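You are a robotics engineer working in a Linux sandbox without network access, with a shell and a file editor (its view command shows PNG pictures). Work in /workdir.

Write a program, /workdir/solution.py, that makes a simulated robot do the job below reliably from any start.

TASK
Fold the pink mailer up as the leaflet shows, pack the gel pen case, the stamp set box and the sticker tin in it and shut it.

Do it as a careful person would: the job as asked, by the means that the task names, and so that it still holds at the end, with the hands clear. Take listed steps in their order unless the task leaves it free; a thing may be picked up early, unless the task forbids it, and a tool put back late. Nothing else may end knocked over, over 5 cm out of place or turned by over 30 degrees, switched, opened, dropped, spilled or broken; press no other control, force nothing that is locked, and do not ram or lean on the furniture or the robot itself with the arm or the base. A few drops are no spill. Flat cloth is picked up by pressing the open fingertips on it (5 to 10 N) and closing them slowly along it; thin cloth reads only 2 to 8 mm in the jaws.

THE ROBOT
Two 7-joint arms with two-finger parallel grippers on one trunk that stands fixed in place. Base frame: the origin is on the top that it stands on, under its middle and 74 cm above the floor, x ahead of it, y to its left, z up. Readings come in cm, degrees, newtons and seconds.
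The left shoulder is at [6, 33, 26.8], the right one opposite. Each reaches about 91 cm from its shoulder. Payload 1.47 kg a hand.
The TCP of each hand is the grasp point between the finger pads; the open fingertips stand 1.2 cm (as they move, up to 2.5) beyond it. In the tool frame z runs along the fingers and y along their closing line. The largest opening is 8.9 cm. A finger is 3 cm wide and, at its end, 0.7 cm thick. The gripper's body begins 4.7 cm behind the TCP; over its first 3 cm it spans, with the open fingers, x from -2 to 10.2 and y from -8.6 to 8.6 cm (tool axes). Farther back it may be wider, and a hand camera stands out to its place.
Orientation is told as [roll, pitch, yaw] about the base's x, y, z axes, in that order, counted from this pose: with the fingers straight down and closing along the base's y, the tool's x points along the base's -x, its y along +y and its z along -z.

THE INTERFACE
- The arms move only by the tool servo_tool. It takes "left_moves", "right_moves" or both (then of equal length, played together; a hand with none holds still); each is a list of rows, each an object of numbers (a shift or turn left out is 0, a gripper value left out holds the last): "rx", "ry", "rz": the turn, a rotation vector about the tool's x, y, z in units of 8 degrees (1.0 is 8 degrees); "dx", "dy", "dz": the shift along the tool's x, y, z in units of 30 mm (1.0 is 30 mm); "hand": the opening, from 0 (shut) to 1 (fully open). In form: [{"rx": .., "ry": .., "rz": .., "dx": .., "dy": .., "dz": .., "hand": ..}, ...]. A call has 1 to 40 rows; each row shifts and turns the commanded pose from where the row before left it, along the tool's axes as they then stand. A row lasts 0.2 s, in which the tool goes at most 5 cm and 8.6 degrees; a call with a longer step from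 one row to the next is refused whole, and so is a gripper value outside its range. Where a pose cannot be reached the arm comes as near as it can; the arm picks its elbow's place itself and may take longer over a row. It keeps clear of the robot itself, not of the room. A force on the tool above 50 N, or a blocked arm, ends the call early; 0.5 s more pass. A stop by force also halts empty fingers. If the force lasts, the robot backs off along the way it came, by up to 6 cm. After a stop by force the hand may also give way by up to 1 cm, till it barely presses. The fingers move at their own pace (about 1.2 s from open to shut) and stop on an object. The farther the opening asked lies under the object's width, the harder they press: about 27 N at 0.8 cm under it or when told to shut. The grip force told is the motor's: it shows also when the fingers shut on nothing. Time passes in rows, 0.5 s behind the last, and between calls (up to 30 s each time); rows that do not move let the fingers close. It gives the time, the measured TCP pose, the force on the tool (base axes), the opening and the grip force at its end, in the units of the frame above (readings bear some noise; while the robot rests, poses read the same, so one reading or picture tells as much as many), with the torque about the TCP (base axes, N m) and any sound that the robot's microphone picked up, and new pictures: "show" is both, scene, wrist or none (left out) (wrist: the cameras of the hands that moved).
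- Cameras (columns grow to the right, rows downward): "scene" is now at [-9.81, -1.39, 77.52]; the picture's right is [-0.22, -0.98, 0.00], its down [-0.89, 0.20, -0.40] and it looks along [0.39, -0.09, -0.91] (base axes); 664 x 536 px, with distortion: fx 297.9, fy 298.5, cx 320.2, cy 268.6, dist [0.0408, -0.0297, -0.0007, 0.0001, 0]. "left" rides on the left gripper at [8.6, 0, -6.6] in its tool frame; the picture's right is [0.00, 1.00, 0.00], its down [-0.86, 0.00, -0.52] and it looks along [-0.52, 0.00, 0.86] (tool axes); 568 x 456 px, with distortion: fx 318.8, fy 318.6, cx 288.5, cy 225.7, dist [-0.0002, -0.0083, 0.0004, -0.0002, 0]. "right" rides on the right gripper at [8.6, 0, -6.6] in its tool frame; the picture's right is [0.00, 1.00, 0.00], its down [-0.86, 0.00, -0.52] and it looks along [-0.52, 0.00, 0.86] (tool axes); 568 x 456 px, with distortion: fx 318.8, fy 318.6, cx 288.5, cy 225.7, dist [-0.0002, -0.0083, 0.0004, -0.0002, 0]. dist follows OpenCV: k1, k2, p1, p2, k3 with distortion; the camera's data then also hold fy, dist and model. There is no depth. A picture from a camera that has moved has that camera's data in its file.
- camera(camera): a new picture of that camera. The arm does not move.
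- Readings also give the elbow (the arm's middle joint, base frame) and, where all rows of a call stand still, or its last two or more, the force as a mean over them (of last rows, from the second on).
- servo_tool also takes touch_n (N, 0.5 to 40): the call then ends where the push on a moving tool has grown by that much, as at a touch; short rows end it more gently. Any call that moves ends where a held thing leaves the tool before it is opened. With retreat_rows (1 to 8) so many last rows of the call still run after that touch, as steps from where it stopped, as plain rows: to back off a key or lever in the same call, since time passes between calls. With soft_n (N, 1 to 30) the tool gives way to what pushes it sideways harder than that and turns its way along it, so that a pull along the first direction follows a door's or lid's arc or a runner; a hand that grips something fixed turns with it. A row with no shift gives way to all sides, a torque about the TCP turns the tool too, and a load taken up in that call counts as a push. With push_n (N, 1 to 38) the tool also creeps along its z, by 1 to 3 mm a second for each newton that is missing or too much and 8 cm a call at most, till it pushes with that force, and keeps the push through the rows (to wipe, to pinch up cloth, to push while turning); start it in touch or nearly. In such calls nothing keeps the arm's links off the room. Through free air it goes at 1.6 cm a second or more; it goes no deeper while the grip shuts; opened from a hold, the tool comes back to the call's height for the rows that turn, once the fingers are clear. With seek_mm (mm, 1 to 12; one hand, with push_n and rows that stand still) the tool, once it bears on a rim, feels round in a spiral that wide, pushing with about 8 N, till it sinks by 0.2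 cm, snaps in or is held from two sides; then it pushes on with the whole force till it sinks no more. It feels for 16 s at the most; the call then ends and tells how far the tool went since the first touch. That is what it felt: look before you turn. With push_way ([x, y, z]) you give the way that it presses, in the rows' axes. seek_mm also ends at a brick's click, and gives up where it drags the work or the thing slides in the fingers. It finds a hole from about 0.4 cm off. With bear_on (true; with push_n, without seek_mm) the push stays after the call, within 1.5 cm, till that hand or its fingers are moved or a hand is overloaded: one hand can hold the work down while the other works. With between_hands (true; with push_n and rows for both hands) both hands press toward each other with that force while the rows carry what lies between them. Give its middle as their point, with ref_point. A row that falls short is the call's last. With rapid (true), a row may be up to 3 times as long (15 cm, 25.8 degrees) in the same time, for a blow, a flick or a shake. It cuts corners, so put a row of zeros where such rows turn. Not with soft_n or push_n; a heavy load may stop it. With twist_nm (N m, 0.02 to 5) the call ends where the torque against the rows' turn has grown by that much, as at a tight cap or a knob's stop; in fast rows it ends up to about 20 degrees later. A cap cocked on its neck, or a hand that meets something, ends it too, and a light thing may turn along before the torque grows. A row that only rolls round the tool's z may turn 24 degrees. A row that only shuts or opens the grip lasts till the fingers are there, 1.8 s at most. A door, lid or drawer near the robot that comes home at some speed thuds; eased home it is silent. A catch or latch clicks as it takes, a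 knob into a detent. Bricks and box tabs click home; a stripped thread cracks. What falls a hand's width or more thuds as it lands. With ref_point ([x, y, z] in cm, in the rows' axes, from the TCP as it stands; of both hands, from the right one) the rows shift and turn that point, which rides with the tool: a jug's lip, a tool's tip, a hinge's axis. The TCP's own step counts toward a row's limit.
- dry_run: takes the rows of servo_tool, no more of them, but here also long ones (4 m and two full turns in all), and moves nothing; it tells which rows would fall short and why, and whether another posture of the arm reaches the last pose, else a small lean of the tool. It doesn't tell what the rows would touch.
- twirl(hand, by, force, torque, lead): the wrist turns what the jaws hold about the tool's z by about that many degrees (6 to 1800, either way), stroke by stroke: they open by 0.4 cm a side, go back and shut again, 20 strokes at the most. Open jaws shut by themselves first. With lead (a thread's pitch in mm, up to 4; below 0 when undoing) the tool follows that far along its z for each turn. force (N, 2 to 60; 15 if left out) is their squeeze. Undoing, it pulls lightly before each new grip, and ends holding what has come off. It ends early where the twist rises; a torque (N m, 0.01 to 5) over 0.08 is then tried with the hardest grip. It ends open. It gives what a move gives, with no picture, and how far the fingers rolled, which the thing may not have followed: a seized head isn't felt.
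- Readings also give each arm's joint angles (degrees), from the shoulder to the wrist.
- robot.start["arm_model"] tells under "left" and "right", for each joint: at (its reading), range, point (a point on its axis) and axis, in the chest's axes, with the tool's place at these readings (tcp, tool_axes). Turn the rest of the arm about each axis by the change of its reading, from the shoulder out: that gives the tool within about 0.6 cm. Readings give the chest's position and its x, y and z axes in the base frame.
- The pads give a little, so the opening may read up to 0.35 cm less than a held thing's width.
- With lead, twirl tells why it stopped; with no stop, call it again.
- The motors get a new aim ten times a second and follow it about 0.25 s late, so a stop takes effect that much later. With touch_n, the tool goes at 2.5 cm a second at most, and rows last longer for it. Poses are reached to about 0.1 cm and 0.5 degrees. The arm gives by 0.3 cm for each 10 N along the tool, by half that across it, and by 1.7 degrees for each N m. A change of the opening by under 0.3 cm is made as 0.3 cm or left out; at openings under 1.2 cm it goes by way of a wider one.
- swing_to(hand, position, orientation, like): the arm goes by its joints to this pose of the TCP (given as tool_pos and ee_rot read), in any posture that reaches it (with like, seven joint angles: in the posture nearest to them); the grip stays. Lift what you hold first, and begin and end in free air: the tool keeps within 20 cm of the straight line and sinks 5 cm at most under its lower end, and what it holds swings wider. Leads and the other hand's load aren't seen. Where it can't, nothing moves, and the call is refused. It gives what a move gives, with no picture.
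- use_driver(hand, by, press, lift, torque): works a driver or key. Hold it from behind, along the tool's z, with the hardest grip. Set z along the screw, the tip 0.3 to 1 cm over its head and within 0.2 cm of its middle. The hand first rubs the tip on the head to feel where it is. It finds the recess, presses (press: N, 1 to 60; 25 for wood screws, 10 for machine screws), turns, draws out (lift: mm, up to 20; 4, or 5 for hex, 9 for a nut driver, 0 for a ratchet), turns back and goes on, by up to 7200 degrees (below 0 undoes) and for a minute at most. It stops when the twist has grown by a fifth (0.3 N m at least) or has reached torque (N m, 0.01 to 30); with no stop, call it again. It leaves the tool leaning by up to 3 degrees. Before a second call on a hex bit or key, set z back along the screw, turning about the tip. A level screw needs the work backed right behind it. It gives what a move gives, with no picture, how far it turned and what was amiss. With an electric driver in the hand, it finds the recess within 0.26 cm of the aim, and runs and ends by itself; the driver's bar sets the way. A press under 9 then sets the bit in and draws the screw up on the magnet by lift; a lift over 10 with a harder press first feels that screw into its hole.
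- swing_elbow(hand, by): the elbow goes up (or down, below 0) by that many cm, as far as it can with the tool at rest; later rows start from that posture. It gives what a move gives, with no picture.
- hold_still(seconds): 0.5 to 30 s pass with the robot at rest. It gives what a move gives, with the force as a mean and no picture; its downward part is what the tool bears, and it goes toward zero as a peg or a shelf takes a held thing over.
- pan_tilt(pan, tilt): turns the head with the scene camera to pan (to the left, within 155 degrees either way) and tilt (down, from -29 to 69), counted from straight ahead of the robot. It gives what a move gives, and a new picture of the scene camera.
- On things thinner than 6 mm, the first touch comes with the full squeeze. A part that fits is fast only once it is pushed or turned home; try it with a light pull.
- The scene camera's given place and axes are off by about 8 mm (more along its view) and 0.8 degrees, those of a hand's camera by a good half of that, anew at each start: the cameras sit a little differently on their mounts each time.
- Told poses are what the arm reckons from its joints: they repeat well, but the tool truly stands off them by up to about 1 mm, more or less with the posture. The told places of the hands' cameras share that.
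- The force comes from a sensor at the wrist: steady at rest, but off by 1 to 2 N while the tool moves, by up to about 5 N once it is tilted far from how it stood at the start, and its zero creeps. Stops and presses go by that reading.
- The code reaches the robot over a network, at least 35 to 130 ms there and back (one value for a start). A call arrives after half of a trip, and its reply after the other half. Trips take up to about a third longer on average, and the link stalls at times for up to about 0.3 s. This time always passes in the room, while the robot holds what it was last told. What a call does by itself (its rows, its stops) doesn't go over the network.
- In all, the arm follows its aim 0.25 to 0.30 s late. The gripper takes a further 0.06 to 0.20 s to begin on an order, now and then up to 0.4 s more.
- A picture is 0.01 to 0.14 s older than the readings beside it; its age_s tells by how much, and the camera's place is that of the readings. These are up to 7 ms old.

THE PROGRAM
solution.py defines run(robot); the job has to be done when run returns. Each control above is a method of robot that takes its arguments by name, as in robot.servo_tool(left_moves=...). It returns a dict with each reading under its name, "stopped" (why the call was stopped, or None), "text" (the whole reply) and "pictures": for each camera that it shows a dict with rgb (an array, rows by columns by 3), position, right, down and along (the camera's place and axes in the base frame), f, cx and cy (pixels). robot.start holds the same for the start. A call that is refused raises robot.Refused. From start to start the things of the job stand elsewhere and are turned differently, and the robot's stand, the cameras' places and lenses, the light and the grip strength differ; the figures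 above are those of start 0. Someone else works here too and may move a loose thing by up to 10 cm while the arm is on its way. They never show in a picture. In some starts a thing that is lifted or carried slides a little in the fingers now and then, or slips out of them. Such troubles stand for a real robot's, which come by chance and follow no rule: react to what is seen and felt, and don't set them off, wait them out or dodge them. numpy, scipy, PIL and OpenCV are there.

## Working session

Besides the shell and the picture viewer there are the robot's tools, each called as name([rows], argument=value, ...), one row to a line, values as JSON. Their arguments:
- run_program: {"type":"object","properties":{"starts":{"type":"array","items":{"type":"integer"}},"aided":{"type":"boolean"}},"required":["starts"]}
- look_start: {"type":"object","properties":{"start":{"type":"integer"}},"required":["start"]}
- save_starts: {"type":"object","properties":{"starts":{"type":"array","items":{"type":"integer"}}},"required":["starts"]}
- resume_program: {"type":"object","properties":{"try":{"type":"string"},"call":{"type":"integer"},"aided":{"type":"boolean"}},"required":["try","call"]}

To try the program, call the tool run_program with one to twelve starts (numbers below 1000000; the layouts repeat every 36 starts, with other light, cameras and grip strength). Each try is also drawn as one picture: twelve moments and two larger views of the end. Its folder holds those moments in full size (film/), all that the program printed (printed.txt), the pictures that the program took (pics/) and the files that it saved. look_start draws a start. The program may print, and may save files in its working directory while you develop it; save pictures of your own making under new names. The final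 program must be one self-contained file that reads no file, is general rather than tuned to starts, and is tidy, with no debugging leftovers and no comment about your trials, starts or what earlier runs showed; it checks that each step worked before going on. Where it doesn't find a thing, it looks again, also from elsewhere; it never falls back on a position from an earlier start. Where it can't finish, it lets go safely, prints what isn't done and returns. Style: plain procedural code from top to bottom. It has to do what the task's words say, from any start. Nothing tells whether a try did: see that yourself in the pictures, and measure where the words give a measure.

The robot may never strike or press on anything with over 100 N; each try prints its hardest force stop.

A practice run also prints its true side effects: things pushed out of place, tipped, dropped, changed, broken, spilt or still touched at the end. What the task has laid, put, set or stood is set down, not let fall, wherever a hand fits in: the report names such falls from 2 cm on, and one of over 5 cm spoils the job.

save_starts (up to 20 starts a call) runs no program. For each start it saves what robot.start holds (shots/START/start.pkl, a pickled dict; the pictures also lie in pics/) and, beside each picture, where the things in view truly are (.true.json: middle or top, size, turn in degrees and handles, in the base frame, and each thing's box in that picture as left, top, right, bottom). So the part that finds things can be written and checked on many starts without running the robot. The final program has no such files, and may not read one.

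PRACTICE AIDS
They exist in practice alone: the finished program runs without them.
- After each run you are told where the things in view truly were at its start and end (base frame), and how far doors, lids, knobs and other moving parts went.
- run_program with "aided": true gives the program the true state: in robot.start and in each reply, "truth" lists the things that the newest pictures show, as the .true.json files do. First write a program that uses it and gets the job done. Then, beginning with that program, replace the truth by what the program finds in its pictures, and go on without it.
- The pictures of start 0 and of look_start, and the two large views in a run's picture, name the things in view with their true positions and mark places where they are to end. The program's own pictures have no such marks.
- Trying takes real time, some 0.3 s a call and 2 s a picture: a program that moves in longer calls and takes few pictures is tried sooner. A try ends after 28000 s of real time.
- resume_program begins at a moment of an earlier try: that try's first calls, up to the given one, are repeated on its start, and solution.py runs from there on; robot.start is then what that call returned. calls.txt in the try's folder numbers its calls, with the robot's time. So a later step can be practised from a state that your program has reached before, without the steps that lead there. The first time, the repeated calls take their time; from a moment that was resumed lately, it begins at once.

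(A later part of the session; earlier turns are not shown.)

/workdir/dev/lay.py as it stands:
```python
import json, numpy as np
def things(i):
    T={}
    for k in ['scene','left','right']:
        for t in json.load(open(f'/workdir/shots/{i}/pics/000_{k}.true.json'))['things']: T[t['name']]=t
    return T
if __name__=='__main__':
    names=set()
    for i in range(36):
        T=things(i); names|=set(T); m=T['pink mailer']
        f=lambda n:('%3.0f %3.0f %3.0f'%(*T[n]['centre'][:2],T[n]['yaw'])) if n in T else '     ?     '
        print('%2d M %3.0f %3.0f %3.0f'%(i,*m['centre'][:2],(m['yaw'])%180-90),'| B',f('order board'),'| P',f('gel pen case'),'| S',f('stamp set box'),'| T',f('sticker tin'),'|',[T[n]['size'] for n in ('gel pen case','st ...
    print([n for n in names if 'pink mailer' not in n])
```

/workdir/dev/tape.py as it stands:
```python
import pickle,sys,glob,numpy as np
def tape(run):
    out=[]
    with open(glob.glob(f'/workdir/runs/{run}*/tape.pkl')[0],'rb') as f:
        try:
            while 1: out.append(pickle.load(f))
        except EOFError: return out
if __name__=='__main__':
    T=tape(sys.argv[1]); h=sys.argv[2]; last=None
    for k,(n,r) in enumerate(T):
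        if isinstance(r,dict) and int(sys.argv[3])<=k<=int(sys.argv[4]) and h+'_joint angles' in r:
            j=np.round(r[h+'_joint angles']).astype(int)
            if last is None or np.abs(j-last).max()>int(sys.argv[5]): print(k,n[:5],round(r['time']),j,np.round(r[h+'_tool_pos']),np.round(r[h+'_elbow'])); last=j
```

```bash
cd /workdir/src; sed -n 1,360p g_steps.py
```

```text
# ---------------------------------------------------------------- finding things

def in_place(hand, way):
    return placed(STATE['box'], sided(hand, way))


def follow(hand, way, step=3.0, swivel=8.0):
    if not move(hand, in_place(hand, way), step, swivel):
        raise Trouble(f'the {hand} hand could not go its way')


def go_to(hand, way, height=0.0):
    """Brings a hand through free air to a waypoint by the mailer."""
    if not travel(hand, eased(hand, in_place(hand, way)[0]), height):
        raise Trouble(f'the {hand} hand could not get to its place')


def raised(waypoint, height):
    return shift(z=height) @ waypoint[0], waypoint[1]


def survey():
    """Looks over the table from above until the blank and the things to pack are found."""
    move_hands({hand: [(aim(hand)[0], 0.0)] for hand in HANDS})
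    pictures, fits = [], {name: (0.0, None) for name in ITEMS}
    for x, y, z, lean, enough in ((38, 36, 45, 15, 2.0), (46, 36, 45, 38, 0.42), (36, 20, 32, 15, 0.42), (30, 58, 45, 15, 0.38), (52, 20, 45, 30, 0.3)):
        for hand in HANDS:
            waypoint = sided(hand, [fingers_at([x, y, z], tool_axes(Z * cos(lean) - X * sin(lean), X))])[0]
            if len(pictures) < 2 and swing(hand, waypoint) or travel(hand, waypoint):
                pictures.append(take_picture(hand))
                for name in ITEMS:
                    fits[name] = max(fits[name], find_item(pictures[-1], name, MAP_CORNER, MAP_SIZE, 0.4), key=lambda fit: fit[0])
        note('survey', [round(float(fit), 2) for fit, _ in fits.values()])
        B = find_blank(pictures) if all(fit > enough for fit, _ in fits.values()) else None
        if B is not None:
            STATE['items'] = {name: I for name, (_, I) in fits.items()}
            STATE['box'] = fit_mailer(pictures, B, {})[0]
            map_room(pictures[:4], STATE['box'])
            return
    raise Trouble('the blank or one of the things to pack is not to be seen')


def look(hand, loose=(), picture=None):
    """Updates the mailer's pose and its loose creases from a hand's camera. Tells whether it was seen well."""
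    picture = picture or take_picture(hand)
    B, folds, rough = STATE['box'], STATE['folds'], not STATE['mount'][hand].any()
    fits = [fit_mailer([picture], B, folds, loose, rough)]
    if fits[0][3] < 0.75:
        guesses = [(B, dict(folds, **{name: folds.get(name, 0) + change})) for name in loose[:1] for change in (-45, -30, -15, 15, 30)]
        fits += [fit_mailer([picture], *guess, loose, rough) for guess in guesses + [(search_mailer(picture, B, folds), folds)]]
    B, folds, _, share = max(fits, key=lambda fit: fit[3] + 0.1 * (fit is fits[0]))
    STATE['share'] = share  # dev
    if share > 0.5:
        STATE['box'], STATE['folds'] = B, folds
    return share > 0.5


def calibrate(lead):
    """Views the flat blank from two sides with each camera, to learn where it lies and how the cameras sit."""
    for _ in range(3):
        pictures, poses = [], []
        for hand in (lead, OTHER[lead]):
            if within_reach(hand, LOOKOUT):
                travel(hand, eased(hand, in_place(hand, LOOKOUT)[0]))
        for hand in (lead, OTHER[lead]):
            for way in (OVERLOOK, LOOKOUT):
                if within_reach(hand, way) and travel(hand, eased(hand, in_place(hand, way)[0])):
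                    untwist(hand)
                    picture = take_picture(hand)
                    if look(hand, picture=picture):
                        pictures.append(picture)
                        poses.append(STATE['box'])
        if len(poses) > 1 and max(pose_gap(B, poses[-1]) for B in poses) < 2.5:
            B, _, mounts, share = fit_mailer(pictures, STATE['box'], {}, calibrate=True)
            note('calibrated', len(pictures), round(share, 2), {h: m.round(1) for h, m in mounts.items()})
            if share > 0.7:
                STATE['box'], STATE['mount'] = B, mounts
                return
    raise Trouble('the blank is not to be seen well enough')


# ---------------------------------------------------------------- folding the tray

def set_folds(**angles):
    STATE['folds'].update({name.replace('_', ' '): angle for name, angle in angles.items()})


def feel_down(hand, push, depth, step):
    """Lowers a hand step by step, by a depth at most, until it bears on something with this force."""
    zero = force(hand)[2]
    for _ in range(int(depth / step)):
        nudge(hand, -step * Z)
        if force(hand)[2] - zero > push:
            return


def drag():
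    """Where the flat blank lies too near or too far, drags it by its floor. Gives the hand that is to lead."""
    for _ in range(6):
        before = STATE['box']
        cost, lead = min((starting_unease(hand, before[None])[0], hand) for hand in HANDS)
        hand = max(HANDS, key=lambda hand: leeway(hand, before[None], [ON_FLOOR])[0])
        path = plan_drag(hand)[:7] if cost > 12 else []
        note('lead', lead, round(cost), [np.round([*B[:2, 3], yaw_of(B)]) for B in [STATE['box']] + path[-1:]], STATE.get('planned'))
        if len(path) < 2:
            break
        go_to(hand, [raised(ON_FLOOR, 20)])
        if look(hand) and pose_gap(before, STATE['box']) < 3:
            follow(hand, [raised(ON_FLOOR, 0.6)])
            press_down(hand, 11)
            G = inverse(before) @ aim(hand)[0]
            move(hand, [(B @ G, ON_FLOOR[1]) for B in path], 1.5)
            nudge(hand, 20 * Z)
            STATE['box'] = path[len(path) * 2 // 3]
        if not look(hand):
            check(hand)
    return lead


def lift_front(hand, y):
    """Raises the front wall by friction on its edge, gets a finger under it and pinches it. Tells whether it is held."""
    follow(hand, [pad(13.0, y, 1.0, 3), pad(12.9, y, 0.25, 3)])
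    feel_down(hand, 2.5, 0.5, 0.12)
    for inward, down in ((1.0, 0.25), (0.35, 0.1)):
        nudge(hand, STATE['box'][:3, :3] @ [-inward, 0, -down], 0.2)
    arc = [pad(HALF_DEPTH + WALL * cos(a) - 0.9, y, (WALL - 0.5) * sin(a) - 0.25, 3) for a in (4, 10, 20, 30, 42)]
    for way, step in ((arc, 0.5), ([pad(13.5, y, 4, 3)] + lifting_way(y)[:-2], 3.0), (lifting_way(y)[-2:], 0.5)):
        if not move(hand, in_place(hand, way), step):
            return False
    return 0.15 < grip(hand, 0) < 0.6


def raise_front(lead, attempt):
    """One hand pins the floor while the other raises the front wall. Each attempt pins it in another way."""
    helper = OTHER[lead]
    spot, y = lifting_choices()[np.argsort(lifting_unease(lead, STATE['box'][None])[:, 0])[attempt]]
    before = STATE['box']
    go_to(lead, [pad(13.4, y + 4, 13, 3)])
    go_to(helper, [raised(spot, 8)])
    if not look(lead) or pose_gap(before, STATE['box']) > 2:
        return False
    pinned = move(helper, in_place(helper, [raised(spot, 0.4)]), 2.0) and press_down(helper, 26)
    held = pinned and look(lead) and lift_front(lead, y)
    nudge(helper, 10 * Z)
    if held:
        set_folds(front=LIFTED)
    else:
        grip(lead, FULL)
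        nudge(lead, 9 * Z)
    return held


def holding(hand, least=0.15):
    if opening(hand) < least:
        raise Trouble(f'the mailer has slipped from the {hand} hand')


def slide(lead, lying):
    """Slides the mailer by its front wall to a good place for the next stage; the other hand goes along above it."""
    helper = OTHER[lead]
    path = plan_slide(lead, lying)
    note('plan', lying[-1], len(path), [np.round([*B[:2, 3], yaw_of(B)]) for B in path[-1:]], STATE['planned'])
    if path:
        go_to(helper, LOOKOUT)
        G = inverse(STATE['box']) @ aim(lead)[0]
        move_hands({lead: [(B @ G, 0.0) for B in path], helper: [eased(helper, placed(B, sided(helper, LOOKOUT))[0]) for B in path]}, 2.2, 6.0)
        STATE['box'] = measured(lead) @ inverse(G)
        STATE['box'] = flat_pose(*STATE['box'][:2, 3], yaw_of(STATE['box']))
        holding(lead)
    return bool(path)


def within_reach(hand, way):
    return leeway(hand, np.eye(4)[None], [eased(hand, in_place(hand, way)[0])])[0] > -1


def check(hand, loose=()):
    """Looks at the mailer from the side, and from above if that shows too little. Gives the picture."""
    for way in (LOOKOUT, pokes([(12, 18, 28)], 15), pokes([(8, 6, 36)], 0)):
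        if within_reach(hand, way):
            go_to(hand, way)
            untwist(hand)
            picture = take_picture(hand)
            if look(hand, loose, picture):
                return picture
    raise Trouble('the mailer is not to be seen as it should be')


def own_grip(hand):
    """The pose that a hand holds in the mailer's frame, as the left hand's."""
    return sided(hand, [(inverse(STATE['box']) @ aim(hand)[0], 0.0)])[0][0]


def tip_floor(lead):
    """Tips the floor over the pinned back wall, so far that the crease keeps most of a right angle, and lays it down again."""
    helper, G, zero = OTHER[lead], own_grip(lead), force(lead)[2]
    spot = tipping_choices()[np.argmin(tipping_unease(lead, STATE['box'][None]))]
    go_to(helper, [raised(spot, 12)])
    follow(helper, [raised(spot, 3), raised(spot, 0.4)])
    if not press_down(helper, 15):
        raise Trouble('the back wall could not be pinned')
    follow(lead, [(tipped(a) @ G, 0.0) for a in np.linspace(0, 105, 12)[1:]])
    # Once the helper has gone, only the pressure on the floor keeps the back wall from sliding.
    sunk = 0.0
    while sunk < 0.7 and force(lead)[2] - zero < 11:
        sunk += 0.12
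        nudge(lead, -0.12 * Z)
    follow(helper, [(shift(-0.5, 0.5, 1.7) @ spot[0], 0.0), (shift(-4, 15, 20) @ spot[0], 0.0)])
    go_to(helper, pokes([(4, 21, 24)], 25))
    for angles in ((110, 115), (120, 125), (130, 134, 138)):
        note('  tip', angles[0], round(sunk, 2), force(lead).round())
        if not move(lead, in_place(lead, [(shift(z=-sunk * (138 - a) / 33) @ tipped(a) @ G, 0.0) for a in angles])) or force(lead)[2] - zero > 30:
            break
    else:
        wait(10)
    follow(lead, [(tipped(a) @ G, 0.0) for a in np.linspace(angles[0], 0, 14)[1:]])


def raise_back(lead):
    helper = OTHER[lead]
    follow(lead, [(about([HALF_DEPTH, 0, CARD / 2], Y, LIFTED - 90) @ own_grip(lead), 0.0)], 1.0, 4.0)
    set_folds(front=90)
    check(helper)
    for _ in range(3):
        tip_floor(lead)
        holding(lead)
        set_folds(back=66)
        check(helper, ('back',))
        if STATE['folds']['back'] > 57:
            return
    raise Trouble('the back wall does not stay up')


def fold_ears(hand, up):
    """Folds the two ears on one side in, far enough to spring back to a right angle."""
    follow(hand, TO_FRONT_EAR + ear_way(1, 90, 3))
    wait(3)
    follow(hand, TO_BACK_EAR + ear_way(-1, min(STATE['folds']['back'] + 3, 90), up))
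    wait(3)
    follow(hand, FROM_BACK_EAR)
    set_folds(**{hand + ' front ear': 92, hand + ' back ear': 92})


def take_ears(hand):
    """Pinches the two folded ears and takes the mailer over from the other hand. The front wall is first made to lean
    like the back wall; pressing the ears down then rights both."""
    other, angle = OTHER[hand], np.clip(STATE['folds']['back'], 77.5, 79.5)
    hinge = STATE['box'] @ about([HALF_DEPTH, 0, CARD / 2], Y, 90 - angle) @ inverse(STATE['box'])
    move(other, placed(hinge, [aim(other)]), 1.0, 4.0)
    follow(hand, [straddle(0, 9, 10, 4.0), straddle(0, 9, 2.0, 4.0)])
    follow(hand, [straddle(0, 9.1, 2.0, 1.0)], 0.5)
    grip(hand, 0)
    holding(hand)
    grip(other, 3)
    nudge(other, 8 * Z)
    zero = force(hand)[2]
    feel_down(hand, 4, 1.6, 0.2)
    goal = measured(hand)[2, 3] - 0.085 * (89 - angle)
    for _ in range(24):
        over, push = measured(hand)[2, 3] - goal, force(hand)[2] - zero
        if over < 0.1 or push > 26:
            break
        # The ears slide at about 11 N but stick at first; what the arm has given beyond that comes as a jump.
        nudge(hand, -np.clip(over - 0.15 - max(push - 11, 0) / 14, 0.04, 0.3) * Z)
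    note('  pressed', round(force(hand)[2] - zero), round(measured(hand)[2, 3] - goal, 2), round(measured(hand)[2, 3] - 2.4, 2))
    nudge(hand, (measured(hand)[2, 3] - aim(hand)[0][2, 3] - 0.05) * Z, 0.3)
    set_folds(back=88, front=88)


def roll_side(hand):
    """Raises a side wall, rolls it over the ears and presses its tabs into the floor, while the other hand holds the far side."""
    other = OTHER[hand]
    G = own_grip(other)
    follow(hand, UNDER_SIDE[:1])
    follow(other, [(shift(z=1.5) @ about([0, HALF_WIDTH, 0], -X, 8) @ G, 0.0)], 1.0, 3.0)
    follow(hand, UNDER_SIDE[1:], 2.0)
    follow(other, [(G, 0.0)], 1.0, 3.0)
    holding(other)
    follow(hand, SIDE_UP, 2.0)
    clicks = STATE['clicks']
    follow(hand, SIDE_OVER, 1.0)
    grip(hand, 0)
    note('side', hand, 'width', opening(hand), 'clicks', STATE['clicks'] - clicks)
    nudge(hand, -0.3 * Z)
    grip(hand, 3)
    follow(hand, [straddle(0.5, 9.25, 9, 3), straddle(0.5, 9.2, 8.7, 0)])
    grip(hand, 0)
    follow(hand, [straddle(0.5, 9.2, 7.6, 0)])
    press_down(hand, 22)
    nudge(hand, 2.5 * Z)
    note('  clicks', STATE['clicks'] - clicks)
    if STATE['clicks'] == clicks:
        raise Trouble(f'the tabs of the {hand} side have not clicked home')
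    set_folds(**{f'{hand} {name}': 90 for name in ('outer', 'top', 'inner', 'front ear', 'back ear')})


def take_side(hand):
    """Pinches a finished side wall and takes the mailer over from the other hand."""
    other = OTHER[hand]
    follow(hand, [straddle(0.5, 9.25, 9.5, 3.5)])
    grip(hand, 3.5)
    follow(hand, [straddle(0.5, 9.25, 2.3, 3.5)])
    follow(hand, [straddle(0.5, 9.25, 2.3, 1.3)], 0.5)
    grip(hand, 0)
    holding(hand, 0.6)
    grip(other, 3)
    follow(other, [straddle(0, 9.25, 10, 3)])


def bend_lid_back(hand):
    """Leaves the lid leaning back, to make room for a hand in the tray."""
    follow(hand, bending_way())
    wait(3)
    follow(hand, bending_way()[3:4] + pokes([(0, 5, 14.5), (2, 16, 15)]))
    set_folds(lid=-21)


def take_front(hand, y):
    go_to(hand, [front_pinch(y, 10.5, 2.4)])
    grip(hand, 2.4)
    follow(hand, [front_pinch(y, 3, 2.4)])
    follow(hand, [front_pinch(y)])
    grip(hand, 0)
    holding(hand)


def let_go(hand):
    grip(hand, 2.4)
    nudge(hand, 8 * Z)


def fold_tray():
    """Folds the blank into an open tray. Gives the hand that has led."""
    for attempt in range(6):
        lead = drag()
        calibrate(lead)
        if raise_front(lead, attempt):
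            break
    else:
        raise Trouble('the front wall could not be raised')
    helper = OTHER[lead]
    slide(lead, FLAT)
    raise_back(lead)
    if slide(lead, WALLED):
        check(helper, ('back',))
    fold_ears(helper, 1.5)
    follow(helper, RIGHTING_BACK)
    set_folds(back=79)
    check(helper, ('back',))
    take_ears(helper)
    check(lead)
    bend_lid_back(lead)
    check(lead, ('lid',))
    fold_ears(lead, 1.8)
    check(lead, ('lid',))
    roll_side(lead)
    take_side(lead)
    check(helper, ('lid',))
    roll_side(helper)
    set_folds(front=89, back=89)
```

```bash
cd /workdir/src; sed -n 360,700p g_steps.py
```

```text
    set_folds(front=89, back=89)
    check(helper, ('lid',))
    let_go(lead)
    if plan_slide(lead, FORMED):
        take_front(lead, 4)
        slide(lead, FORMED)
        let_go(lead)
    return lead


# ---------------------------------------------------------------- packing

OVER_RIM, OVER_LID = 10.0, 29.0


def lid_gap(way, load):
    """How far a hand keeps from the lid on a way, with a load of this length in its fingers."""
    points = rim_points(STATE['box'], STATE['folds'])[:, 0]
    points = points[points[:, 2] > RIM + 1]
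    gaps = []
    for T, width in way:
        balls = np.vstack([hand_balls(width), [(x * max(load / 2 - 1.5, 0), 0, 1.5, 2.8 * bool(load)) for x in (-1, 0, 1)]])
        gaps.append(np.min(np.linalg.norm(apply(T, balls[:, :3])[:, None] - points, axis=-1) - balls[:, 3:]))
    return min(gaps)


def cross(hand, waypoint, load=0.0):
    """Takes a hand to a waypoint, by the side of the mailer or else over its lid."""
    here, B = aim(hand), STATE['box']
    ends = apply(inverse(B), [here[0][:3, 3], waypoint[0][:3, 3]])
    inner = np.argmin(np.linalg.norm(ends[:, :2], axis=1))
    T, width = (here, waypoint)[inner]
    asides = [[eased(hand, (B @ shift(x, y * np.sign(ends[1 - inner, 1])) @ inverse(B) @ T, width))] for x, y in ((1, 20), (3, 27))]
    for stops in [[]] + asides:
        way = sum((round_shoulder(hand, a, b) for a, b in zip([here] + stops, stops + [waypoint])), [])
        rows = split_into_rows({hand: way}, 2.0, 10.0)[hand]
        clear = lid_gap(rows, load) > min(3.0, lid_gap([here, waypoint], load) - 0.5)
        if clear and stretch(hand, np.array([T for T, _ in rows])).min() > UPRIGHT_SHORTEST:
            note('  cross low', len(stops), round(lid_gap(rows, load), 1))
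            if move(hand, way, 3.5, 8.4, carrying=bool(load)) or STATE['reply']['stopped']:
                return not STATE['reply']['stopped']
            break
    note('  cross high')
    return travel(hand, waypoint, OVER_LID, 3.5, bool(load))


def park(hand):
    """Puts a hand out to its side, where it leaves the table to the other one."""
    waypoint = sided(hand, [fingers_at([38, 66, 32], tool_axes(Z, X))])[0]
    if pose_gap(aim(hand)[0], waypoint[0]) > 1 and not travel(hand, waypoint, OVER_LID):
        raise Trouble(f'the {hand} hand could not get out of the way')


def spot_item(picture, name, reach=14.0):
    """Updates an item's pose from a picture, if it shows near its last place. Gives how far off it was, or None."""
    last = STATE['items'][name]
    margin, base = reach + 9, last[2, 3]
    fit, I = find_item(picture, name, last[:2, 3] - margin, (2 * margin,) * 2, 0.3, base)
    if fit > 0.3:
        fit, I = find_item(picture, name, I[:2, 3] - 10, (20, 20), 0.1, base, yaw_of(I) + np.arange(-6, 7))
    STATE['fit'] = fit  # dev
    if fit < 0.45:
        note('  item not seen', round(fit, 2))
        return None
    STATE['items'][name] = I = I @ flat_pose(0, 0, 180 * (last[:3, 0] @ I[:3, 0] < 0))
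    check_item(name, I, pose_gap(last, I))  # dev
    return pose_gap(last, I)


def choose_grasp(I, target):
    """The hand and its grasp on an item that leave the arm the most room, there and at the target."""
    choices = []
    for hand in HANDS:
        taking = grasp_leeway(hand, I[None])[:, 0]
        putting = grasp_leeway(hand, np.array([target, target @ flat_pose(0, 0, 180)])).max(1)
        choices += [(min(a, b, 8) + 0.01 * (a + b) - (k >= 2) * 3, hand, G) for k, (a, b, G) in enumerate(zip(taking, putting, grasps()))]
    return max(choices, key=lambda choice: choice[0])[1:]


def free_spot(name, wide):
    """The place along an item, nearest to its middle, where the open fingers miss the other items; and the side away from those."""
    length, width, _ = ITEMS[name][0]
    spots = np.array(sorted(np.linspace(-1, 1, 121) * (length / 2 + 0.7), key=abs))
    fingers = [(x, s * y, 0) for x in np.linspace(-1.5, 1.5, 7) for y in (width / 2, wide / 2 + 0.7) for s in (1, -1)]
    gaps, away = np.full(len(spots), 0.35), 0.0
    for other, I in STATE['items'].items():
        if other != name and not inside(other):
            T = inverse(I) @ STATE['items'][name]
            gap = (np.abs(apply(T, spots[:, None, None] * X + fingers)[..., :2]) - np.array(ITEMS[other][0][:2]) / 2).max(2).min(1)
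            away = -np.sign(inverse(T)[1, 3]) if gap[0] < gaps[0] else away
            gaps = np.minimum(gaps, gap)
    return spots[np.argmax(gaps)], away


def spot_items(hand, name):
    """Updates the poses of an item and of those that lie near it. Gives how far off its own was, or None."""
    picture = take_picture(hand)
    for other, I in list(STATE['items'].items()):
        if other != name and not inside(other) and np.linalg.norm((I - STATE['items'][name])[:2, 3]) < 20:
            spot_item(picture, other)
    return spot_item(picture, name)


def pick(hand, name, G):
    """Looks at an item on the way down to it, grips it and lifts it. Gives the hand's pose in its frame, or None.
    An item that lies against another is only drawn aside by its end."""
    width = ITEMS[name][0][1]
    wide, along = width + (1.0 if inside(name) else 2.2), 0.0

    def over(height, gap=wide):
        T = STATE['items'][name] @ shift(along) @ G
        return eased(hand, fingers_at(T[:3, 3] + height * Z, T[:3, :3], gap))

    if not cross(hand, over(13)):
        return None
    off = spot_items(hand, name)
    if off is None:
        seek_item(hand, name)
    if off is None or off > 4 or not move(hand, [over(4)]):
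        return None
    off = spot_items(hand, name)
    along, away = free_spot(name, wide)
    note('  free spot', round(along, 1), away)
    if off is not None and off < 3 and move(hand, [over(3), over(2)]):
        zero = force(hand)[2]
        if move(hand, [over(0)], 1.0) and force(hand)[2] - zero < 4 + 20 * inside(name):
            move(hand, [over(0, width)], 0.5)
            if abs(grip(hand, 0) - width) < 0.45:
                held = inverse(STATE['items'][name]) @ aim(hand)[0]
                if abs(along) > 1.5:
                    nudge(hand, 2.2 * away * STATE['items'][name][:3, 1] + 0.1 * Z, 0.6)
                    STATE['items'][name] = STATE['items'][name] @ shift(y=2.2 * away)
                elif nudge(hand, (OVER_RIM - STATE['items'][name][2, 3]) * Z, 2.0, carrying=True):
                    return held
    note('  pick failed', force(hand).round())
    grip(hand, wide)
    nudge(hand, 10 * Z)
    return None


def seek_item(hand, name):
    """Looks for an item from higher up, round its last place and then over the whole table."""
    last = STATE['items'][name]
    for x, y in (last[:2, 3], (34, 25 * SIDE[hand]), (40, 0), (25, 55 * SIDE[hand])):
        if travel(hand, eased(hand, fingers_at([x + 5, y, 36], tool_axes(Z, X))), OVER_LID):
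            fit, I = find_item(take_picture(hand), name, MAP_CORNER, MAP_SIZE, 0.4, 0.0)
            if fit > 0.36:
                STATE['items'][name] = I
                return
    raise Trouble(f'the {name} is not to be seen')


def inside(name):
    x, y, _ = apply(inverse(STATE['box']), STATE['items'][name][:3, 3])
    return abs(x) < HALF_DEPTH - 1.5 and abs(y) < HALF_WIDTH - 3


def packed(name):
    """Whether an item lies in the tray, clear of where the lid's wings and its tuck flap will go."""
    x, y, _ = np.abs(apply(inverse(STATE['box']) @ STATE['items'][name], [(*p, 0) for p in oblong(*ITEMS[name][0][:2])])).T
    return x.max() < 4.4 and y.max() < 7.3


def put(hand, name, held, level):
    """Carries an item to the tray, sets it down and looks at the two. The deeper the hand goes, the farther it keeps from the lid."""
    length, width, _ = ITEMS[name][0]

    def over(height, aside=0.0):
        return eased(hand, (shift(z=height) @ there @ held @ shift(aside), aim(hand)[1]))

    for _ in range(3):
        places = [STATE['box'] @ flat_pose(1.2 - 0.3 * level, 0, yaw, level) for yaw in (90, -90)]
        there = max(places, key=lambda F: leeway(hand, F[None], [(held, 0)])[0])
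        down = cross(hand, over(OVER_RIM - level), length) and move(hand, [over(2.5)], 2.0, carrying=True, touch_n=12)
        down = down and move(hand, [over(0.25)], 1.0, carrying=True)
        note('  put', down, opening(hand), force(hand).round())
        if down or opening(hand) < width - 0.6 or 'left the tool' in (STATE['reply']['stopped'] or ''):
            break
        nudge(hand, (OVER_LID - measured(hand)[2, 3]) * Z, carrying=True)
        look(hand, ('lid',))
    else:
        raise Trouble(f'the {name} does not go into the tray')
    STATE['items'][name] = flat_pose(*(measured(hand) @ inverse(held))[:2, 3], yaw_of(there), level * down)
    grip(hand, width + 0.8)
    nudge(hand, max(12 - measured(hand)[2, 3], 3) * Z)
    cross(hand, over(19, 3))
    picture = take_picture(hand)
    if not look(hand, (), picture):
        check(hand, ('lid',))
    if spot_item(picture, name) is None:
        seek_item(hand, name)
    note('  in box', np.round([*(inverse(STATE['box']) @ STATE['items'][name])[:2, 3], yaw_of(inverse(STATE['box']) @ STATE['items'][name]) % 180], 1))


def pack_item(name, level):
    for _ in range(8):
        hand, G = choose_grasp(STATE['items'][name], STATE['box'] @ flat_pose(0, 0, 90, level))
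        note('  with', hand)
        park(OTHER[hand])
        untwist(hand)
        held = pick(hand, name, G)
        if held is not None:
            put(hand, name, held, level)
        if packed(name):
            return
    raise Trouble(f'the {name} could not be packed')


def pack():
    level = CARD
    for name in ITEMS:
        pack_item(name, level)
        level += ITEMS[name][0][2]


# ---------------------------------------------------------------- shutting

def sticks_out(picture, angles):
    """Whether a picture shows pink where the mailer would reach with some creases at these angles, but should not."""
    wanted, other = (silhouette(picture, STATE['box'], dict(STATE['folds'], **changes)) for changes in ({}, angles))
    region = (other > 0) & (cv2.dilate(wanted, np.ones((11, 11))) == 0) & (picture['free'] > 0)
    note('  sticks out', region.sum(), np.sum(picture['pink'][region] > 0.2))
    return np.sum(picture['pink'][region] > 0.2) > 0.35 * max(region.sum(), 200)


def fold_wing(hand):
    for _ in range(3):
        check(hand, ('lid',))
        sweep, out = wing_way(STATE['folds']['lid'])
        follow(hand, sweep)
        wait(4)
        follow(hand, out + pokes([(0, 21, 17)], 42) + WING_VIEW)
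        set_folds(**{hand + ' wing': 97})
        if not sticks_out(take_picture(hand), {hand + ' wing': 25}):
            return
    raise Trouble(f'the {hand} wing of the lid does not stay folded')


def hold_by_rim(hand, push):
    go_to(hand, [on_rim(13, 12)])
    grip(hand, FULL)
    follow(hand, [on_rim(9.1, 9), on_rim(9.1, 7.7)])
    if not press_down(hand, push):
        raise Trouble('the tray could not be held down')


def pressing(hand):
    return force(hand)[2] > 9


def tuck_flap(hand):
    """Pushes the lid down, bends its flap and leads that behind the front wall. Tells whether the tray has stayed in place."""
    start = STATE['folds']['lid']
    follow(hand, behind_lid(start))
    follow(hand, edges([lid_spot(a, 9.5) for a in (*np.arange(start, 80, 15), 80, 89)], 6, 1, 0), 2.0)
    wait(6)
    follow(hand, edges([(8.9, 7.2)]) + TUCK_BEND[:-2], 1.0)
    if pressing(OTHER[hand]):
        follow(hand, TUCK_BEND[-2:], 1.0)
        wait(2)
    follow(hand, TUCK_ROUND, 2.0)
    if pressing(OTHER[hand]):
        follow(hand, TUCK_IN, 1.0)
        follow(hand, edges([(7, 8), (7, 14)]))
    return pressing(OTHER[hand])


def press_lid(hand):
    """Presses the lid home and tells whether it stays there."""
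    follow(hand, edges([(4, 15)], 2, 1, 0))
    follow(hand, LID_HOME, 1.0)
    wait(6)
    nudge(hand, 8 * Z)
    set_folds(lid=90, tuck=90)
    follow(hand, LID_VIEW)
    picture = take_picture(hand)
    return look(hand, (), picture) and not any(sticks_out(picture, angles) for angles in ({'lid': 55, 'tuck': 50}, {'lid': 74}))


def shut(lead):
    helper = OTHER[lead]
    for hand in HANDS:
        go_to(hand, LOOKOUT, 24)
    check(lead, ('lid',))
    take_front(lead, 2)
    fold_wing(helper)
    hold_by_rim(helper, 26)
    let_go(lead)
    fold_wing(lead)
    loose = ('lid',)
    for _ in range(4):
        follow(helper, [on_rim(9.6, 9), on_rim(13, 12)])
        check(lead, loose)
        hold_by_rim(helper, 33)
        if (STATE['folds'].get('tuck', 0) > 80 or tuck_flap(lead)) and press_lid(lead):
            return
        set_folds(lid=55, tuck=40)
        loose = ('tuck', 'lid')
    raise Trouble('the lid does not stay shut')


def stand_clear():
    """Sets down what a hand still carries, lets go and raises both hands."""
    for hand in HANDS:
        take_measured_aim(hand)
        if aim(hand)[1] == 0 and opening(hand) > 3:
            nudge(hand, -measured(hand)[2, 3] * Z, 1.0, touch_n=6)
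        if aim(hand)[1] == 0 and opening(hand) > 0.15:
            grip(hand, min(opening(hand) + 2.5, FULL))
    for hand in HANDS:
        nudge(hand, max(24 - measured(hand)[2, 3], 0) * Z)


def run(robot):
    begin(robot)
    to_do = ['folding the mailer', 'packing it', 'shutting it']
    try:
        survey()
        lead = fold_tray()
        to_do.pop(0)
        pack()
        to_do.pop(0)
        shut(lead)
        print('Done: the mailer is folded, packed and shut.')
    except (Trouble, robot.Refused) as why:
        note('TROUBLE', why)
        print(f'Not done: {", ".join(to_do)}; {why}.')
    stand_clear()
```

```bash
cd /workdir/dev; python3 lay.py; cat mk.py | head -80; cat ed.py; cat fz.py
```

```text
 0 M  29 -28  35 | B  24  10  33 | P  19  18  33 | S  24  10  33 | T  29   3  33 | [[13.5, 4.0, 1.6], [9.5, 4.8, 1.7], [7.0, 4.5, 1.6]]
 1 M  34 -19  -6 | B  30  20  74 | P  21  23  74 | S  30  20  74 | T  38  18  74 | 
 2 M  30 -11  35 | B  30  26  91 | P  22  26  91 | S  30  26  91 | T  39  26  91 | 
 3 M  68 -44  16 | B  48 -18 169 | P  47 -26 169 | S  48 -18 169 | T  50  -9 169 | 
 4 M  26 -30   4 | B  24  12  37 | P  18  19  37 | S  24  12  37 | T  28   5  37 | 
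 5 M  30 -32  23 | B  22  11  64 | P  14  14  64 | S  22  11  64 | T  29   7  64 | 
 6 M  20   9  40 | B  16  56  11 | P  14  64  11 | S  16  56  11 | T  18  48  11 | 
 7 M  37 -55  14 | B  22 -13 163 | P  19 -21 163 | S  22 -13 163 | T  24  -5 163 | 
 8 M  29 -22 -17 | B  28  18 154 | P  25  11 154 | S  28  18 154 | T  32  26 154 | 
 9 M  40 -24   7 | B      ?      | P  18  20  -2 | S  17  11  -2 | T  17   3  -2 | [[13.5, 4.0, 1.6], [9.5, 4.8, 1.7], [7.0, 4.5, 1.6]]
10 M  25 -18 -34 | B  28  28 177 | P  27  19 177 | S  28  28 177 | T  28  36 177 | 
11 M  18 -16 -45 | B  46  11 155 | P  42   4 155 | S  46  11 155 | T  49  19 155 | 
12 M  26 -23 -34 | B  28  22 -175 | P  29  13 -175 | S  28  22 -175 | T  27  30 -175 | 
13 M  20 -22  -2 | B  19  15  97 | P  11  14  97 | S  19  15  97 | T  28  16  97 | 
14 M  38  20  21 | B  17  60   9 | P  16  68   9 | S  17  60   9 | T  18  51   9 | 
15 M  24 -19 -14 | B  30  32   3 | P  29  41   3 | S  30  32   3 | T  30  24   3 | 
16 M  28 -55  -8 | B  26 -15  -4 | P  26  -6  -4 | S  26 -15  -4 | T  25 -23  -4 | 
17 M  34 -48 -35 | B  26   0 -154 | P  30  -7 -154 | S  26   0 -154 | T  23   8 -154 | 
18 M  31 -28  -1 | B      ?      | P  14  11  83 | S  23  10  83 | T  31   9  83 | [[13.5, 4.0, 1.6], [9.5, 4.8, 1.7], [7.0, 4.5, 1.6]]
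19 M  44 -57  -3 | B      ?      | P  35 -27 -117 | S  27 -23 -117 | T  20 -19 -117 | 
20 M  30 -26  22 | B  23  21  -2 | P  24  30  -2 | S  23  21  -2 | T  23  13  -2 | 
21 M  26 -21 -28 | B  14  18  91 | P   6  17  91 | S  14  18  91 | T  23  18  91 | 
22 M  24 -16  31 | B  24  22 -168 | P  26  13 -168 | S  24  22 -168 | T  23  30 -168 | 
23 M  23 -31  32 | B  24  14 -155 | P  27   7 -155 | S  24  14 -155 | T  20  22 -155 | 
24 M  28 -29  31 | B  30  11 -112 | P  38   8 -112 | S  30  11 -112 | T  22  14 -112 | 
25 M  31 -20   4 | B  22  11 123 | P  15   7 123 | S  22  11 123 | T  29  16 123 | 
26 M  28 -27  39 | B  26  24 167 | P  24  16 167 | S  26  24 167 | T  28  32 167 | 
27 M  33 -27  -8 | B      ?      | P  26  15 -86 | S  17  14 -86 | T   8  13 -86 | [[13.5, 4.0, 1.6], [9.5, 4.8, 1.7], [7.0, 4.5, 1.6]]
28 M  36 -36  37 | B      ?      | P  32  -6 -100 | S  24  -5 -100 | T  15  -3 -100 | 
29 M  28 -53 -14 | B  32 -10 -77 | P  41  -8 -77 | S  32 -10 -77 | T  24 -12 -77 | 
30 M  35 -51 -31 | B      ?      | P  18 -22 -175 | S  17 -13 -175 | T  16  -5 -175 | 
31 M  34 -25 -30 | B  29  18  12 | P  27  26  12 | S  29  18  12 | T  31   9  12 | 
32 M  40 -24  -1 | B      ?      | P  22  -3 -179 | S  22   6 -179 | T  22  14 -179 | 
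33 M  25 -24 -36 | B  28  19 163 | P  25  11 163 | S  28  19 163 | T  30  27 163 | 
34 M  30 -20 -25 | B  30  24  -9 | P  32  32  -9 | S  30  24  -9 | T  29  16  -9 | 
35 M  25 -30  15 | B  27  16 -26 | P  30  24 -26 | S  27  16 -26 | T  23   9 -26 | 
['stamp set box', 'gel pen case', 'order board', 'burnisher', 'mailer leaflet', 'sticker tin', 'caddy']
# mk.py [RUN:CALL] [watch=a,b] [old=f,g] [files] : joins src and dev helpers into solution.py
# old=f,g : keep the replayed run's own source, and take only these functions from src
import sys, glob, re
new = ''.join(open(f).read() for f in sorted(glob.glob('../src/*.py')))
src = new + open('dev.py').read()
for a in sys.argv[1:]:
    if a.startswith('watch='): src += f'WATCH = {tuple(a[6:].split(","))!r}\n'
    elif a.startswith('old='):
        tail = src[src.rindex('REPLAY = ('):]
        src = open(glob.glob(f'../runs/{run}*/solution.py')[0]).read() + tail
        for n in a[4:].split(','):
            r = new[new.index(f'def {n}('):]; src += '\n' + r[:re.search(r'\n\n\n(?=\S)|\n*\Z', r).start()] + f'\nif {n!r} in TRACED: _traced({n!r})\n'
    elif ':' in a: run = a.split(':')[0]; src += f'REPLAY = ({run!r}, {a.split(":")[1]})\n'
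    else: src += open(a).read()
open('../solution.py', 'w').write(src); compile(src, 'solution.py', 'exec')
import re, os
os.chdir('/workdir/src')
def sub(f, a, b, n=1):
    s=open(f).read(); assert s.count(a)>=1, (f,a); assert n!=1 or s.count(a)==1,(f,a,s.count(a)); open(f,'w').write(s.replace(a,b))
def fn(f, name, new):
    s=open(f).read(); i=s.index('def '+name+'('); rest=s[i:]; j=re.search(r'\n\n\n(?=\S)|\n*\Z', rest).start()
    open(f,'w').write(s[:i]+new.strip('\n')+(rest[j:] if new.strip() else rest[j:].lstrip('\n')))
A,B,D,E,F,G='a_core.py','b_arm.py','d_sight.py','e_ways.py','f_plan.py','g_steps.py'
from tape import *
T=tape(sys.argv[1])
for k in range(int(sys.argv[2]),int(sys.argv[3])+1):
    r=T[k][1]
    if isinstance(r,dict) and 'left_tool_pos' in r: print(k,T[k][0][:3],*[f"{h[0]}{np.round(r[h+'_tool_pos'],2)} F{np.round(r[h+'_wrist_force']).astype(int)} w{r[h+'_gripper_width']:.1f}"+(f" {np.round(r[h+'_joint angles']).astype(int)}" if h in sys.argv[4:] else '') for h in('left','right')])
```

```bash
cd /workdir/dev; cat ../runs/077_start16/log.txt | cut -c1-260 | head -60; python3 fz.py 077_start16 19 70
```

```text
[11s c5] survey [0.55, 0.54, 0.48]
[18s c9] survey [0.56, 0.54, 0.48]
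[18s c9] == drag
[18s c9] lead right 8 [array([ 28., -56.,  -8.])] None
[34s c13] look r ok 0.98 moved(0.6 0.5 -0) | true (-0.3 0.0 z0.2 y0 t0)
[37s c15] look r ok 0.95 moved(-0.1 -0.2 0) | true (-0.1 0.2 z0.2 y-0 t0)
[42s c16] short: left 2.9 [ 53.5  51.7  39.2  54.4 -29.   53.   -4. ] ['left hand out of reach, approached as far as the arm can: row 13 (row 13: the arm would meet the other arm; short by 1.0 cm and 8.0 degrees)', "left joints allow a turn about the tool's z 
[42s c17] swing refused left it found no way there; nothing moved
[45s c19] look l ok 0.96 moved(-0.4 -0.0 1) | true (0.3 0.2 z0.2 y-1 t0)
[45s c19] calibrated 3 0.96 {'left': array([-0. , -0.2, -0.5, -0.2, -0.2,  0.4]), 'right': array([-0.3,  0.2, -0. ,  0.3, -0.1, -0.6])}
[45s c19] == raise_front right
[52s c22] look r ok 0.95 moved(0.1 0.1 0) | true (0.0 -0.1 z0.2 y-0 t0)
[60s c29] short: left 2.6 [ 62.6  72.2  21.8  55.7 -11.9  20.4  70.7] ["left joints allow a turn about the tool's z of: [260.0, -130.0]"]
[62s c31] short: left 2.5 [ 61.   63.6  24.   58.2 -14.   28.3  73.9] ["left joints allow a turn about the tool's z of: [270.0, -120.0]"]
[64s c33] == drag
[64s c33] lead right 6 [array([ 28., -55.,  -8.])] None
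[74s c37] look r ok 0.97 moved(0.1 -0.4 -0) | true (0.1 0.1 z0.2 y-0 t0)
[78s c39] look r ok 0.95 moved(-0.0 0.0 0) | true (0.1 0.1 z0.2 y-0 t0)
[81s c40] short: left 6.7 [ 53.5  51.   36.   55.1 -24.6  52.    4.5] ['left hand out of reach, approached as far as the arm can: row 11 (row 11: the arm would meet the other arm; short by 0.6 cm and 5.0 degrees)', "left joints allow a turn about the tool's z 
[81s c41] swing refused left it found no way there; nothing moved
[83s c43] look l ok 0.95 moved(0.0 0.0 -0) | true (0.0 0.1 z0.2 y-0 t0)
[83s c43] calibrated 3 0.96 {'left': array([ 0. , -0.2, -0.5, -0.2, -0.2,  0.4]), 'right': array([-0.2,  0.1, -0. ,  0.3, -0.1, -0.6])}
[83s c43] == raise_front right
[91s c46] look r ok 0.96 moved(0.0 0.1 0) | true (0.0 0.0 z0.2 y-1 t0)
[98s c54] look r ok 0.95 moved(0.1 -0.1 0) | true (-0.0 0.0 z0.2 y0 t0)
[123s c68] == drag
[123s c68] lead right 8 [array([ 29., -56.,  -7.])] None
[134s c72] look r ok 0.78 moved(-2.9 -1.4 -14) | true (-0.3 0.4 z0.2 y1 t0) front=24
[139s c74] look r ok 0.67 moved(-0.3 0.3 1) | true (-0.0 0.1 z0.2 y1 t0) front=24
[143s c76] look l ok 0.66 moved(0.0 0.0 0) | true (-0.0 0.1 z0.2 y0 t0)
[147s c78] look l ok 0.68 moved(-0.0 -0.0 -0) | true (0.0 0.1 z0.2 y0 t0) front=24
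[147s c78] calibrated 4 0.7 {'left': array([ 0. , -0.3, -0.4, -0.2, -0.3,  0.5]), 'right': array([-0.1, -0.1,  0.4,  0.1, -0.4, -0.7])}
[147s c78] == raise_front right
[155s c81] look r ok 0.65 moved(-0.4 -0.3 -1) | true (0.3 0.4 z0.2 y1 t0) front=24
[164s c88] short: left 2.7 [71.6 69.1  7.5 68.3 -5.2 -6.1 85.5] ["left joints allow a turn about the tool's z of: [310.0, -80.0]"]
[166s c90] short: left 2.9 [71.4 58.1  7.6 74.3 -3.6  0.7 85.1] ["left joints allow a turn about the tool's z of: [300.0, -90.0]"]
[168s c92] == drag
[168s c92] lead right 31 [array([ 25., -56., -21.]), array([ 20., -53., -21.])] (np.float64(0.4), np.float64(8.6))
[172s c94] look r ok 0.72 moved(0.5 0.4 1) | true (-0.0 -0.1 z0.2 y0 t0) front=23
[178s c98] stopped: stopped in row 3 (right hand): the held thing left the tool; the commanded pose is now the measured one
[180s c100] stopped: stopped in row 3 (left hand): the force on the tool passed its limit at 68 N (the readings are from after the stop) (hand on the other arm); the commanded pose is now the measured one
[180s c101] look r BAD 0.38 moved(0.0 0.0 0) | true (5.3 -0.8 z0.2 y1 t0) front=23
[184s c102] untwist right [ 31. -47. -87. 105. -24.  94. -27.] [-78.   8.  -2.  78.  14. 115. -55.]
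[186s c104] swing refused right it found no way there; nothing moved
[187s c106] look r ok 0.87 moved(5.2 -0.7 2) | true (0.1 -0.2 z0.2 y-0 t0) front=23
[187s c106] lead right 26 [array([ 25., -56., -20.]), array([ 20., -53., -20.])] (np.float64(0.5), np.float64(7.0))
[192s c108] look r ok 0.73 moved(0.1 -0.1 -0) | true (-0.1 -0.1 z0.2 y-0 t0) front=23
[199s c112] stopped: stopped in row 6 (right hand): the held thing left the tool; the commanded pose is now the measured one
[201s c114] stopped: stopped in row 4 (left hand): the force on the tool passed its limit at 68 N (the readings are from after the stop) (hand on the other arm); the commanded pose is now the measured one
[201s c115] look r BAD 0.50 moved(0.0 0.0 -0) | true (4.2 -1.1 z0.2 y1 t0) front=23
[204s c116] untwist right [ 29. -41. -88. 107. -20.  91. -30.] [-77.   8.  -2.  79.  14. 115. -56.]
[207s c118] swing refused right it found no way there; nothing moved
[208s c120] look r ok 0.78 moved(4.2 -1.0 1) | true (0.0 -0.1 z0.2 y-0 t0) front=23
[208s c120] lead right 18 [array([ 24., -55., -19.]), array([ 21., -54., -19.])] (np.float64(0.2), np.float64(6.8))
[212s c122] look r ok 0.69 moved(0.1 -0.0 0) | true (-0.1 -0.1 z0.2 y-0 t0) front=23
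[218s c126] stopped: stopped in row 3 (right hand): the held thing left the tool; the commanded pose is now the measured one
[221s c128] stopped: stopped in row 6 (left hand): the force on the tool passed its limit at 67 N (the readings are from after the stop) (hand on the other arm); the commanded pose is now the measured one
[221s c129] look r ok 0.69 moved(3.1 -0.4 1) | true (-0.3 -0.0 z0.2 y-1 t0) front=23
[221s c129] lead right 15 [array([ 24., -55., -18.]), array([ 21., -54., -18.])] (np.float64(0.2), np.float64(5.1))
[223s c131] look r ok 0.70 moved(-0.2 -0.0 -1) | true (-0.1 -0.0 z0.2 y-0 t0) front=23
20 ser l[ 36.9  -38.36  24.09] F[0 0 0] w0.0 r[ 37.37 -56.06  14.45] F[0 0 0] w8.9
21 ser l[ 25.73 -46.01  10.65] F[-1  0  0] w0.0 r[ 37.32 -56.07  14.4 ] F[0 0 0] w8.9
23 ser l[ 25.79 -45.94   3.03] F[0 0 1] w0.0 r[ 37.32 -56.06  14.4 ] F[0 0 0] w8.9
24 ser l[ 25.82 -45.98   2.53] F[-1  0  3] w0.0 r[ 37.32 -56.06  14.4 ] F[0 0 0] w8.9
25 ser l[ 25.84 -46.08   2.5 ] F[-1  4  8] w0.0 r[ 37.32 -56.06  14.41] F[0 0 0] w8.9
26 ser l[ 25.88 -46.22   2.39] F[-2  4 13] w0.0 r[ 37.32 -56.06  14.41] F[0 0 0] w8.9
27 ser l[ 25.89 -46.23   2.35] F[-3  7 17] w0.0 r[ 37.32 -56.06  14.42] F[0 0 0] w8.9
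28 ser l[ 25.96 -46.33   2.35] F[-3  8 20] w0.0 r[ 37.32 -56.06  14.42] F[0 0 0] w8.9
29 ser l[ 25.95 -46.39   2.34] F[-3  9 23] w0.0 r[ 37.32 -56.06  14.43] F[0 0 0] w8.9
30 ser l[ 25.96 -46.41   2.34] F[-4 10 24] w0.0 r[ 37.32 -56.06  14.43] F[0 0 0] w8.9
31 ser l[ 25.81 -46.2   10.01] F[0 0 0] w0.0 r[ 37.32 -56.06  14.4 ] F[0 0 0] w8.9
32 ser l[ 25.79 -46.19   9.98] F[-1  0  0] w0.0 r[ 37.32 -56.06  14.4 ] F[0 0 0] w8.9
33 ser l[ 25.78 -46.2    9.98] F[0 0 0] w0.0 r[ 37.25 -56.03  23.5 ] F[0 0 0] w8.9
34 ser l[ 25.77 -46.22   9.98] F[0 0 0] w0.0 r[ 31.86 -73.85  24.18] F[0 0 0] w0.0
35 ser l[ 36.67 -37.99  24.12] F[0 0 0] w0.0 r[ 31.9  -73.82  24.19] F[0 0 0] w0.0
36 ser l[ 36.66 -38.    24.08] F[0 0 0] w0.0 r[ 22.83 -66.2   26.23] F[0 0 0] w0.0
38 ser l[ 36.66 -38.    24.09] F[0 0 0] w0.0 r[ 31.98 -74.25  24.16] F[0 0 0] w0.0
40 ser l[ 28.25 -42.02  25.57] F[0 0 0] w0.0 r[ 31.99 -74.25  24.15] F[0 0 0] w0.0
42 ser l[ 36.66 -38.37  24.22] F[ 0 -1  1] w0.0 r[ 32.   -74.25  24.15] F[0 0 0] w0.0
44 ser l[ 36.67 -38.36  24.19] F[0 0 0] w0.0 r[ 37.42 -56.27  14.47] F[0 0 0] w8.9
45 ser l[ 25.98 -45.81  10.47] F[0 0 0] w0.0 r[ 37.44 -56.28  14.48] F[0 0 0] w8.9
47 ser l[ 26.   -45.7    2.86] F[0 0 0] w0.0 r[ 37.43 -56.28  14.48] F[0 0 0] w8.9
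48 ser l[ 26.04 -45.73   2.31] F[0 0 2] w0.0 r[ 37.43 -56.28  14.48] F[0 0 0] w8.9
49 ser l[ 26.04 -45.76   2.27] F[-1  1  8] w0.0 r[ 37.43 -56.28  14.49] F[0 0 0] w8.9
50 ser l[ 26.07 -45.81   2.21] F[-2  5 14] w0.0 r[ 37.43 -56.28  14.49] F[0 0 0] w8.9
51 ser l[ 26.11 -45.86   2.17] F[-2  7 18] w0.0 r[ 37.43 -56.28  14.5 ] F[0 0 0] w8.9
52 ser l[ 26.16 -45.97   2.15] F[-2  7 19] w0.0 r[ 37.43 -56.28  14.5 ] F[0 0 0] w8.9
53 ser l[ 26.17 -45.99   2.14] F[-3  9 22] w0.0 r[ 37.43 -56.28  14.5 ] F[0 0 0] w8.9
55 ser l[ 26.18 -46.     2.14] F[-3  9 22] w0.0 r[ 37.47 -52.26   1.67] F[0 0 0] w8.9
56 ser l[ 26.18 -46.01   2.14] F[-3  8 22] w0.0 r[ 37.5  -52.26   1.6 ] F[0 0 0] w8.9
57 ser l[ 26.19 -46.01   2.14] F[-3  8 22] w0.0 r[ 37.5  -52.25   1.47] F[0 0 0] w8.9
58 ser l[ 26.19 -46.02   2.14] F[-3  7 22] w0.0 r[ 37.52 -52.26   1.43] F[-1  1  2] w8.9
59 ser l[ 26.19 -46.02   2.14] F[-3  7 22] w0.0 r[ 37.63 -52.27   1.36] F[0 0 4] w8.9
60 ser l[ 26.19 -46.03   2.15] F[-3  7 21] w0.0 r[ 37.11 -52.24   1.36] F[6 0 7] w8.9
61 ser l[ 26.19 -46.03   2.15] F[-3  7 21] w0.0 r[ 37.09 -52.24   1.35] F[12 -1  7] w8.9
62 ser l[ 26.03 -46.1    2.15] F[-4  6 21] w0.0 r[ 35.24 -52.06   5.72] F[11 -2  5] w8.9
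63 ser l[ 25.86 -46.36   2.19] F[-4 -3 20] w0.0 r[ 30.99 -60.3    5.48] F[ 4 -2  0] w8.9
64 ser l[ 25.88 -46.34   2.19] F[-4 -2 20] w0.0 r[ 34.62 -61.13   5.3 ] F[-5  4  7] w1.8
65 ser l[ 25.87 -46.34   2.19] F[-4 -1 19] w0.0 r[ 34.63 -61.13   5.3 ] F[-5  3  7] w1.8
66 ser l[ 25.9  -45.69   9.96] F[-1  0  0] w0.0 r[ 34.86 -61.23   5.42] F[-2  1  7] w1.8
67 ser l[ 25.98 -45.74  10.07] F[0 0 0] w0.0 r[ 34.8  -61.16   5.56] F[0 0 0] w8.9
68 ser l[ 25.98 -45.74  10.08] F[0 0 0] w0.0 r[ 35.1  -61.16  14.13] F[0 0 0] w8.9
69 ser l[ 26.   -45.72  10.07] F[0 0 0] w0.0 r[ 32.13 -74.3   24.22] F[0 0 0] w0.0
70 ser l[ 36.79 -38.46  24.15] F[0 0 0] w0.0 r[ 32.15 -74.29  24.21] F[0 0 0] w0.0
```

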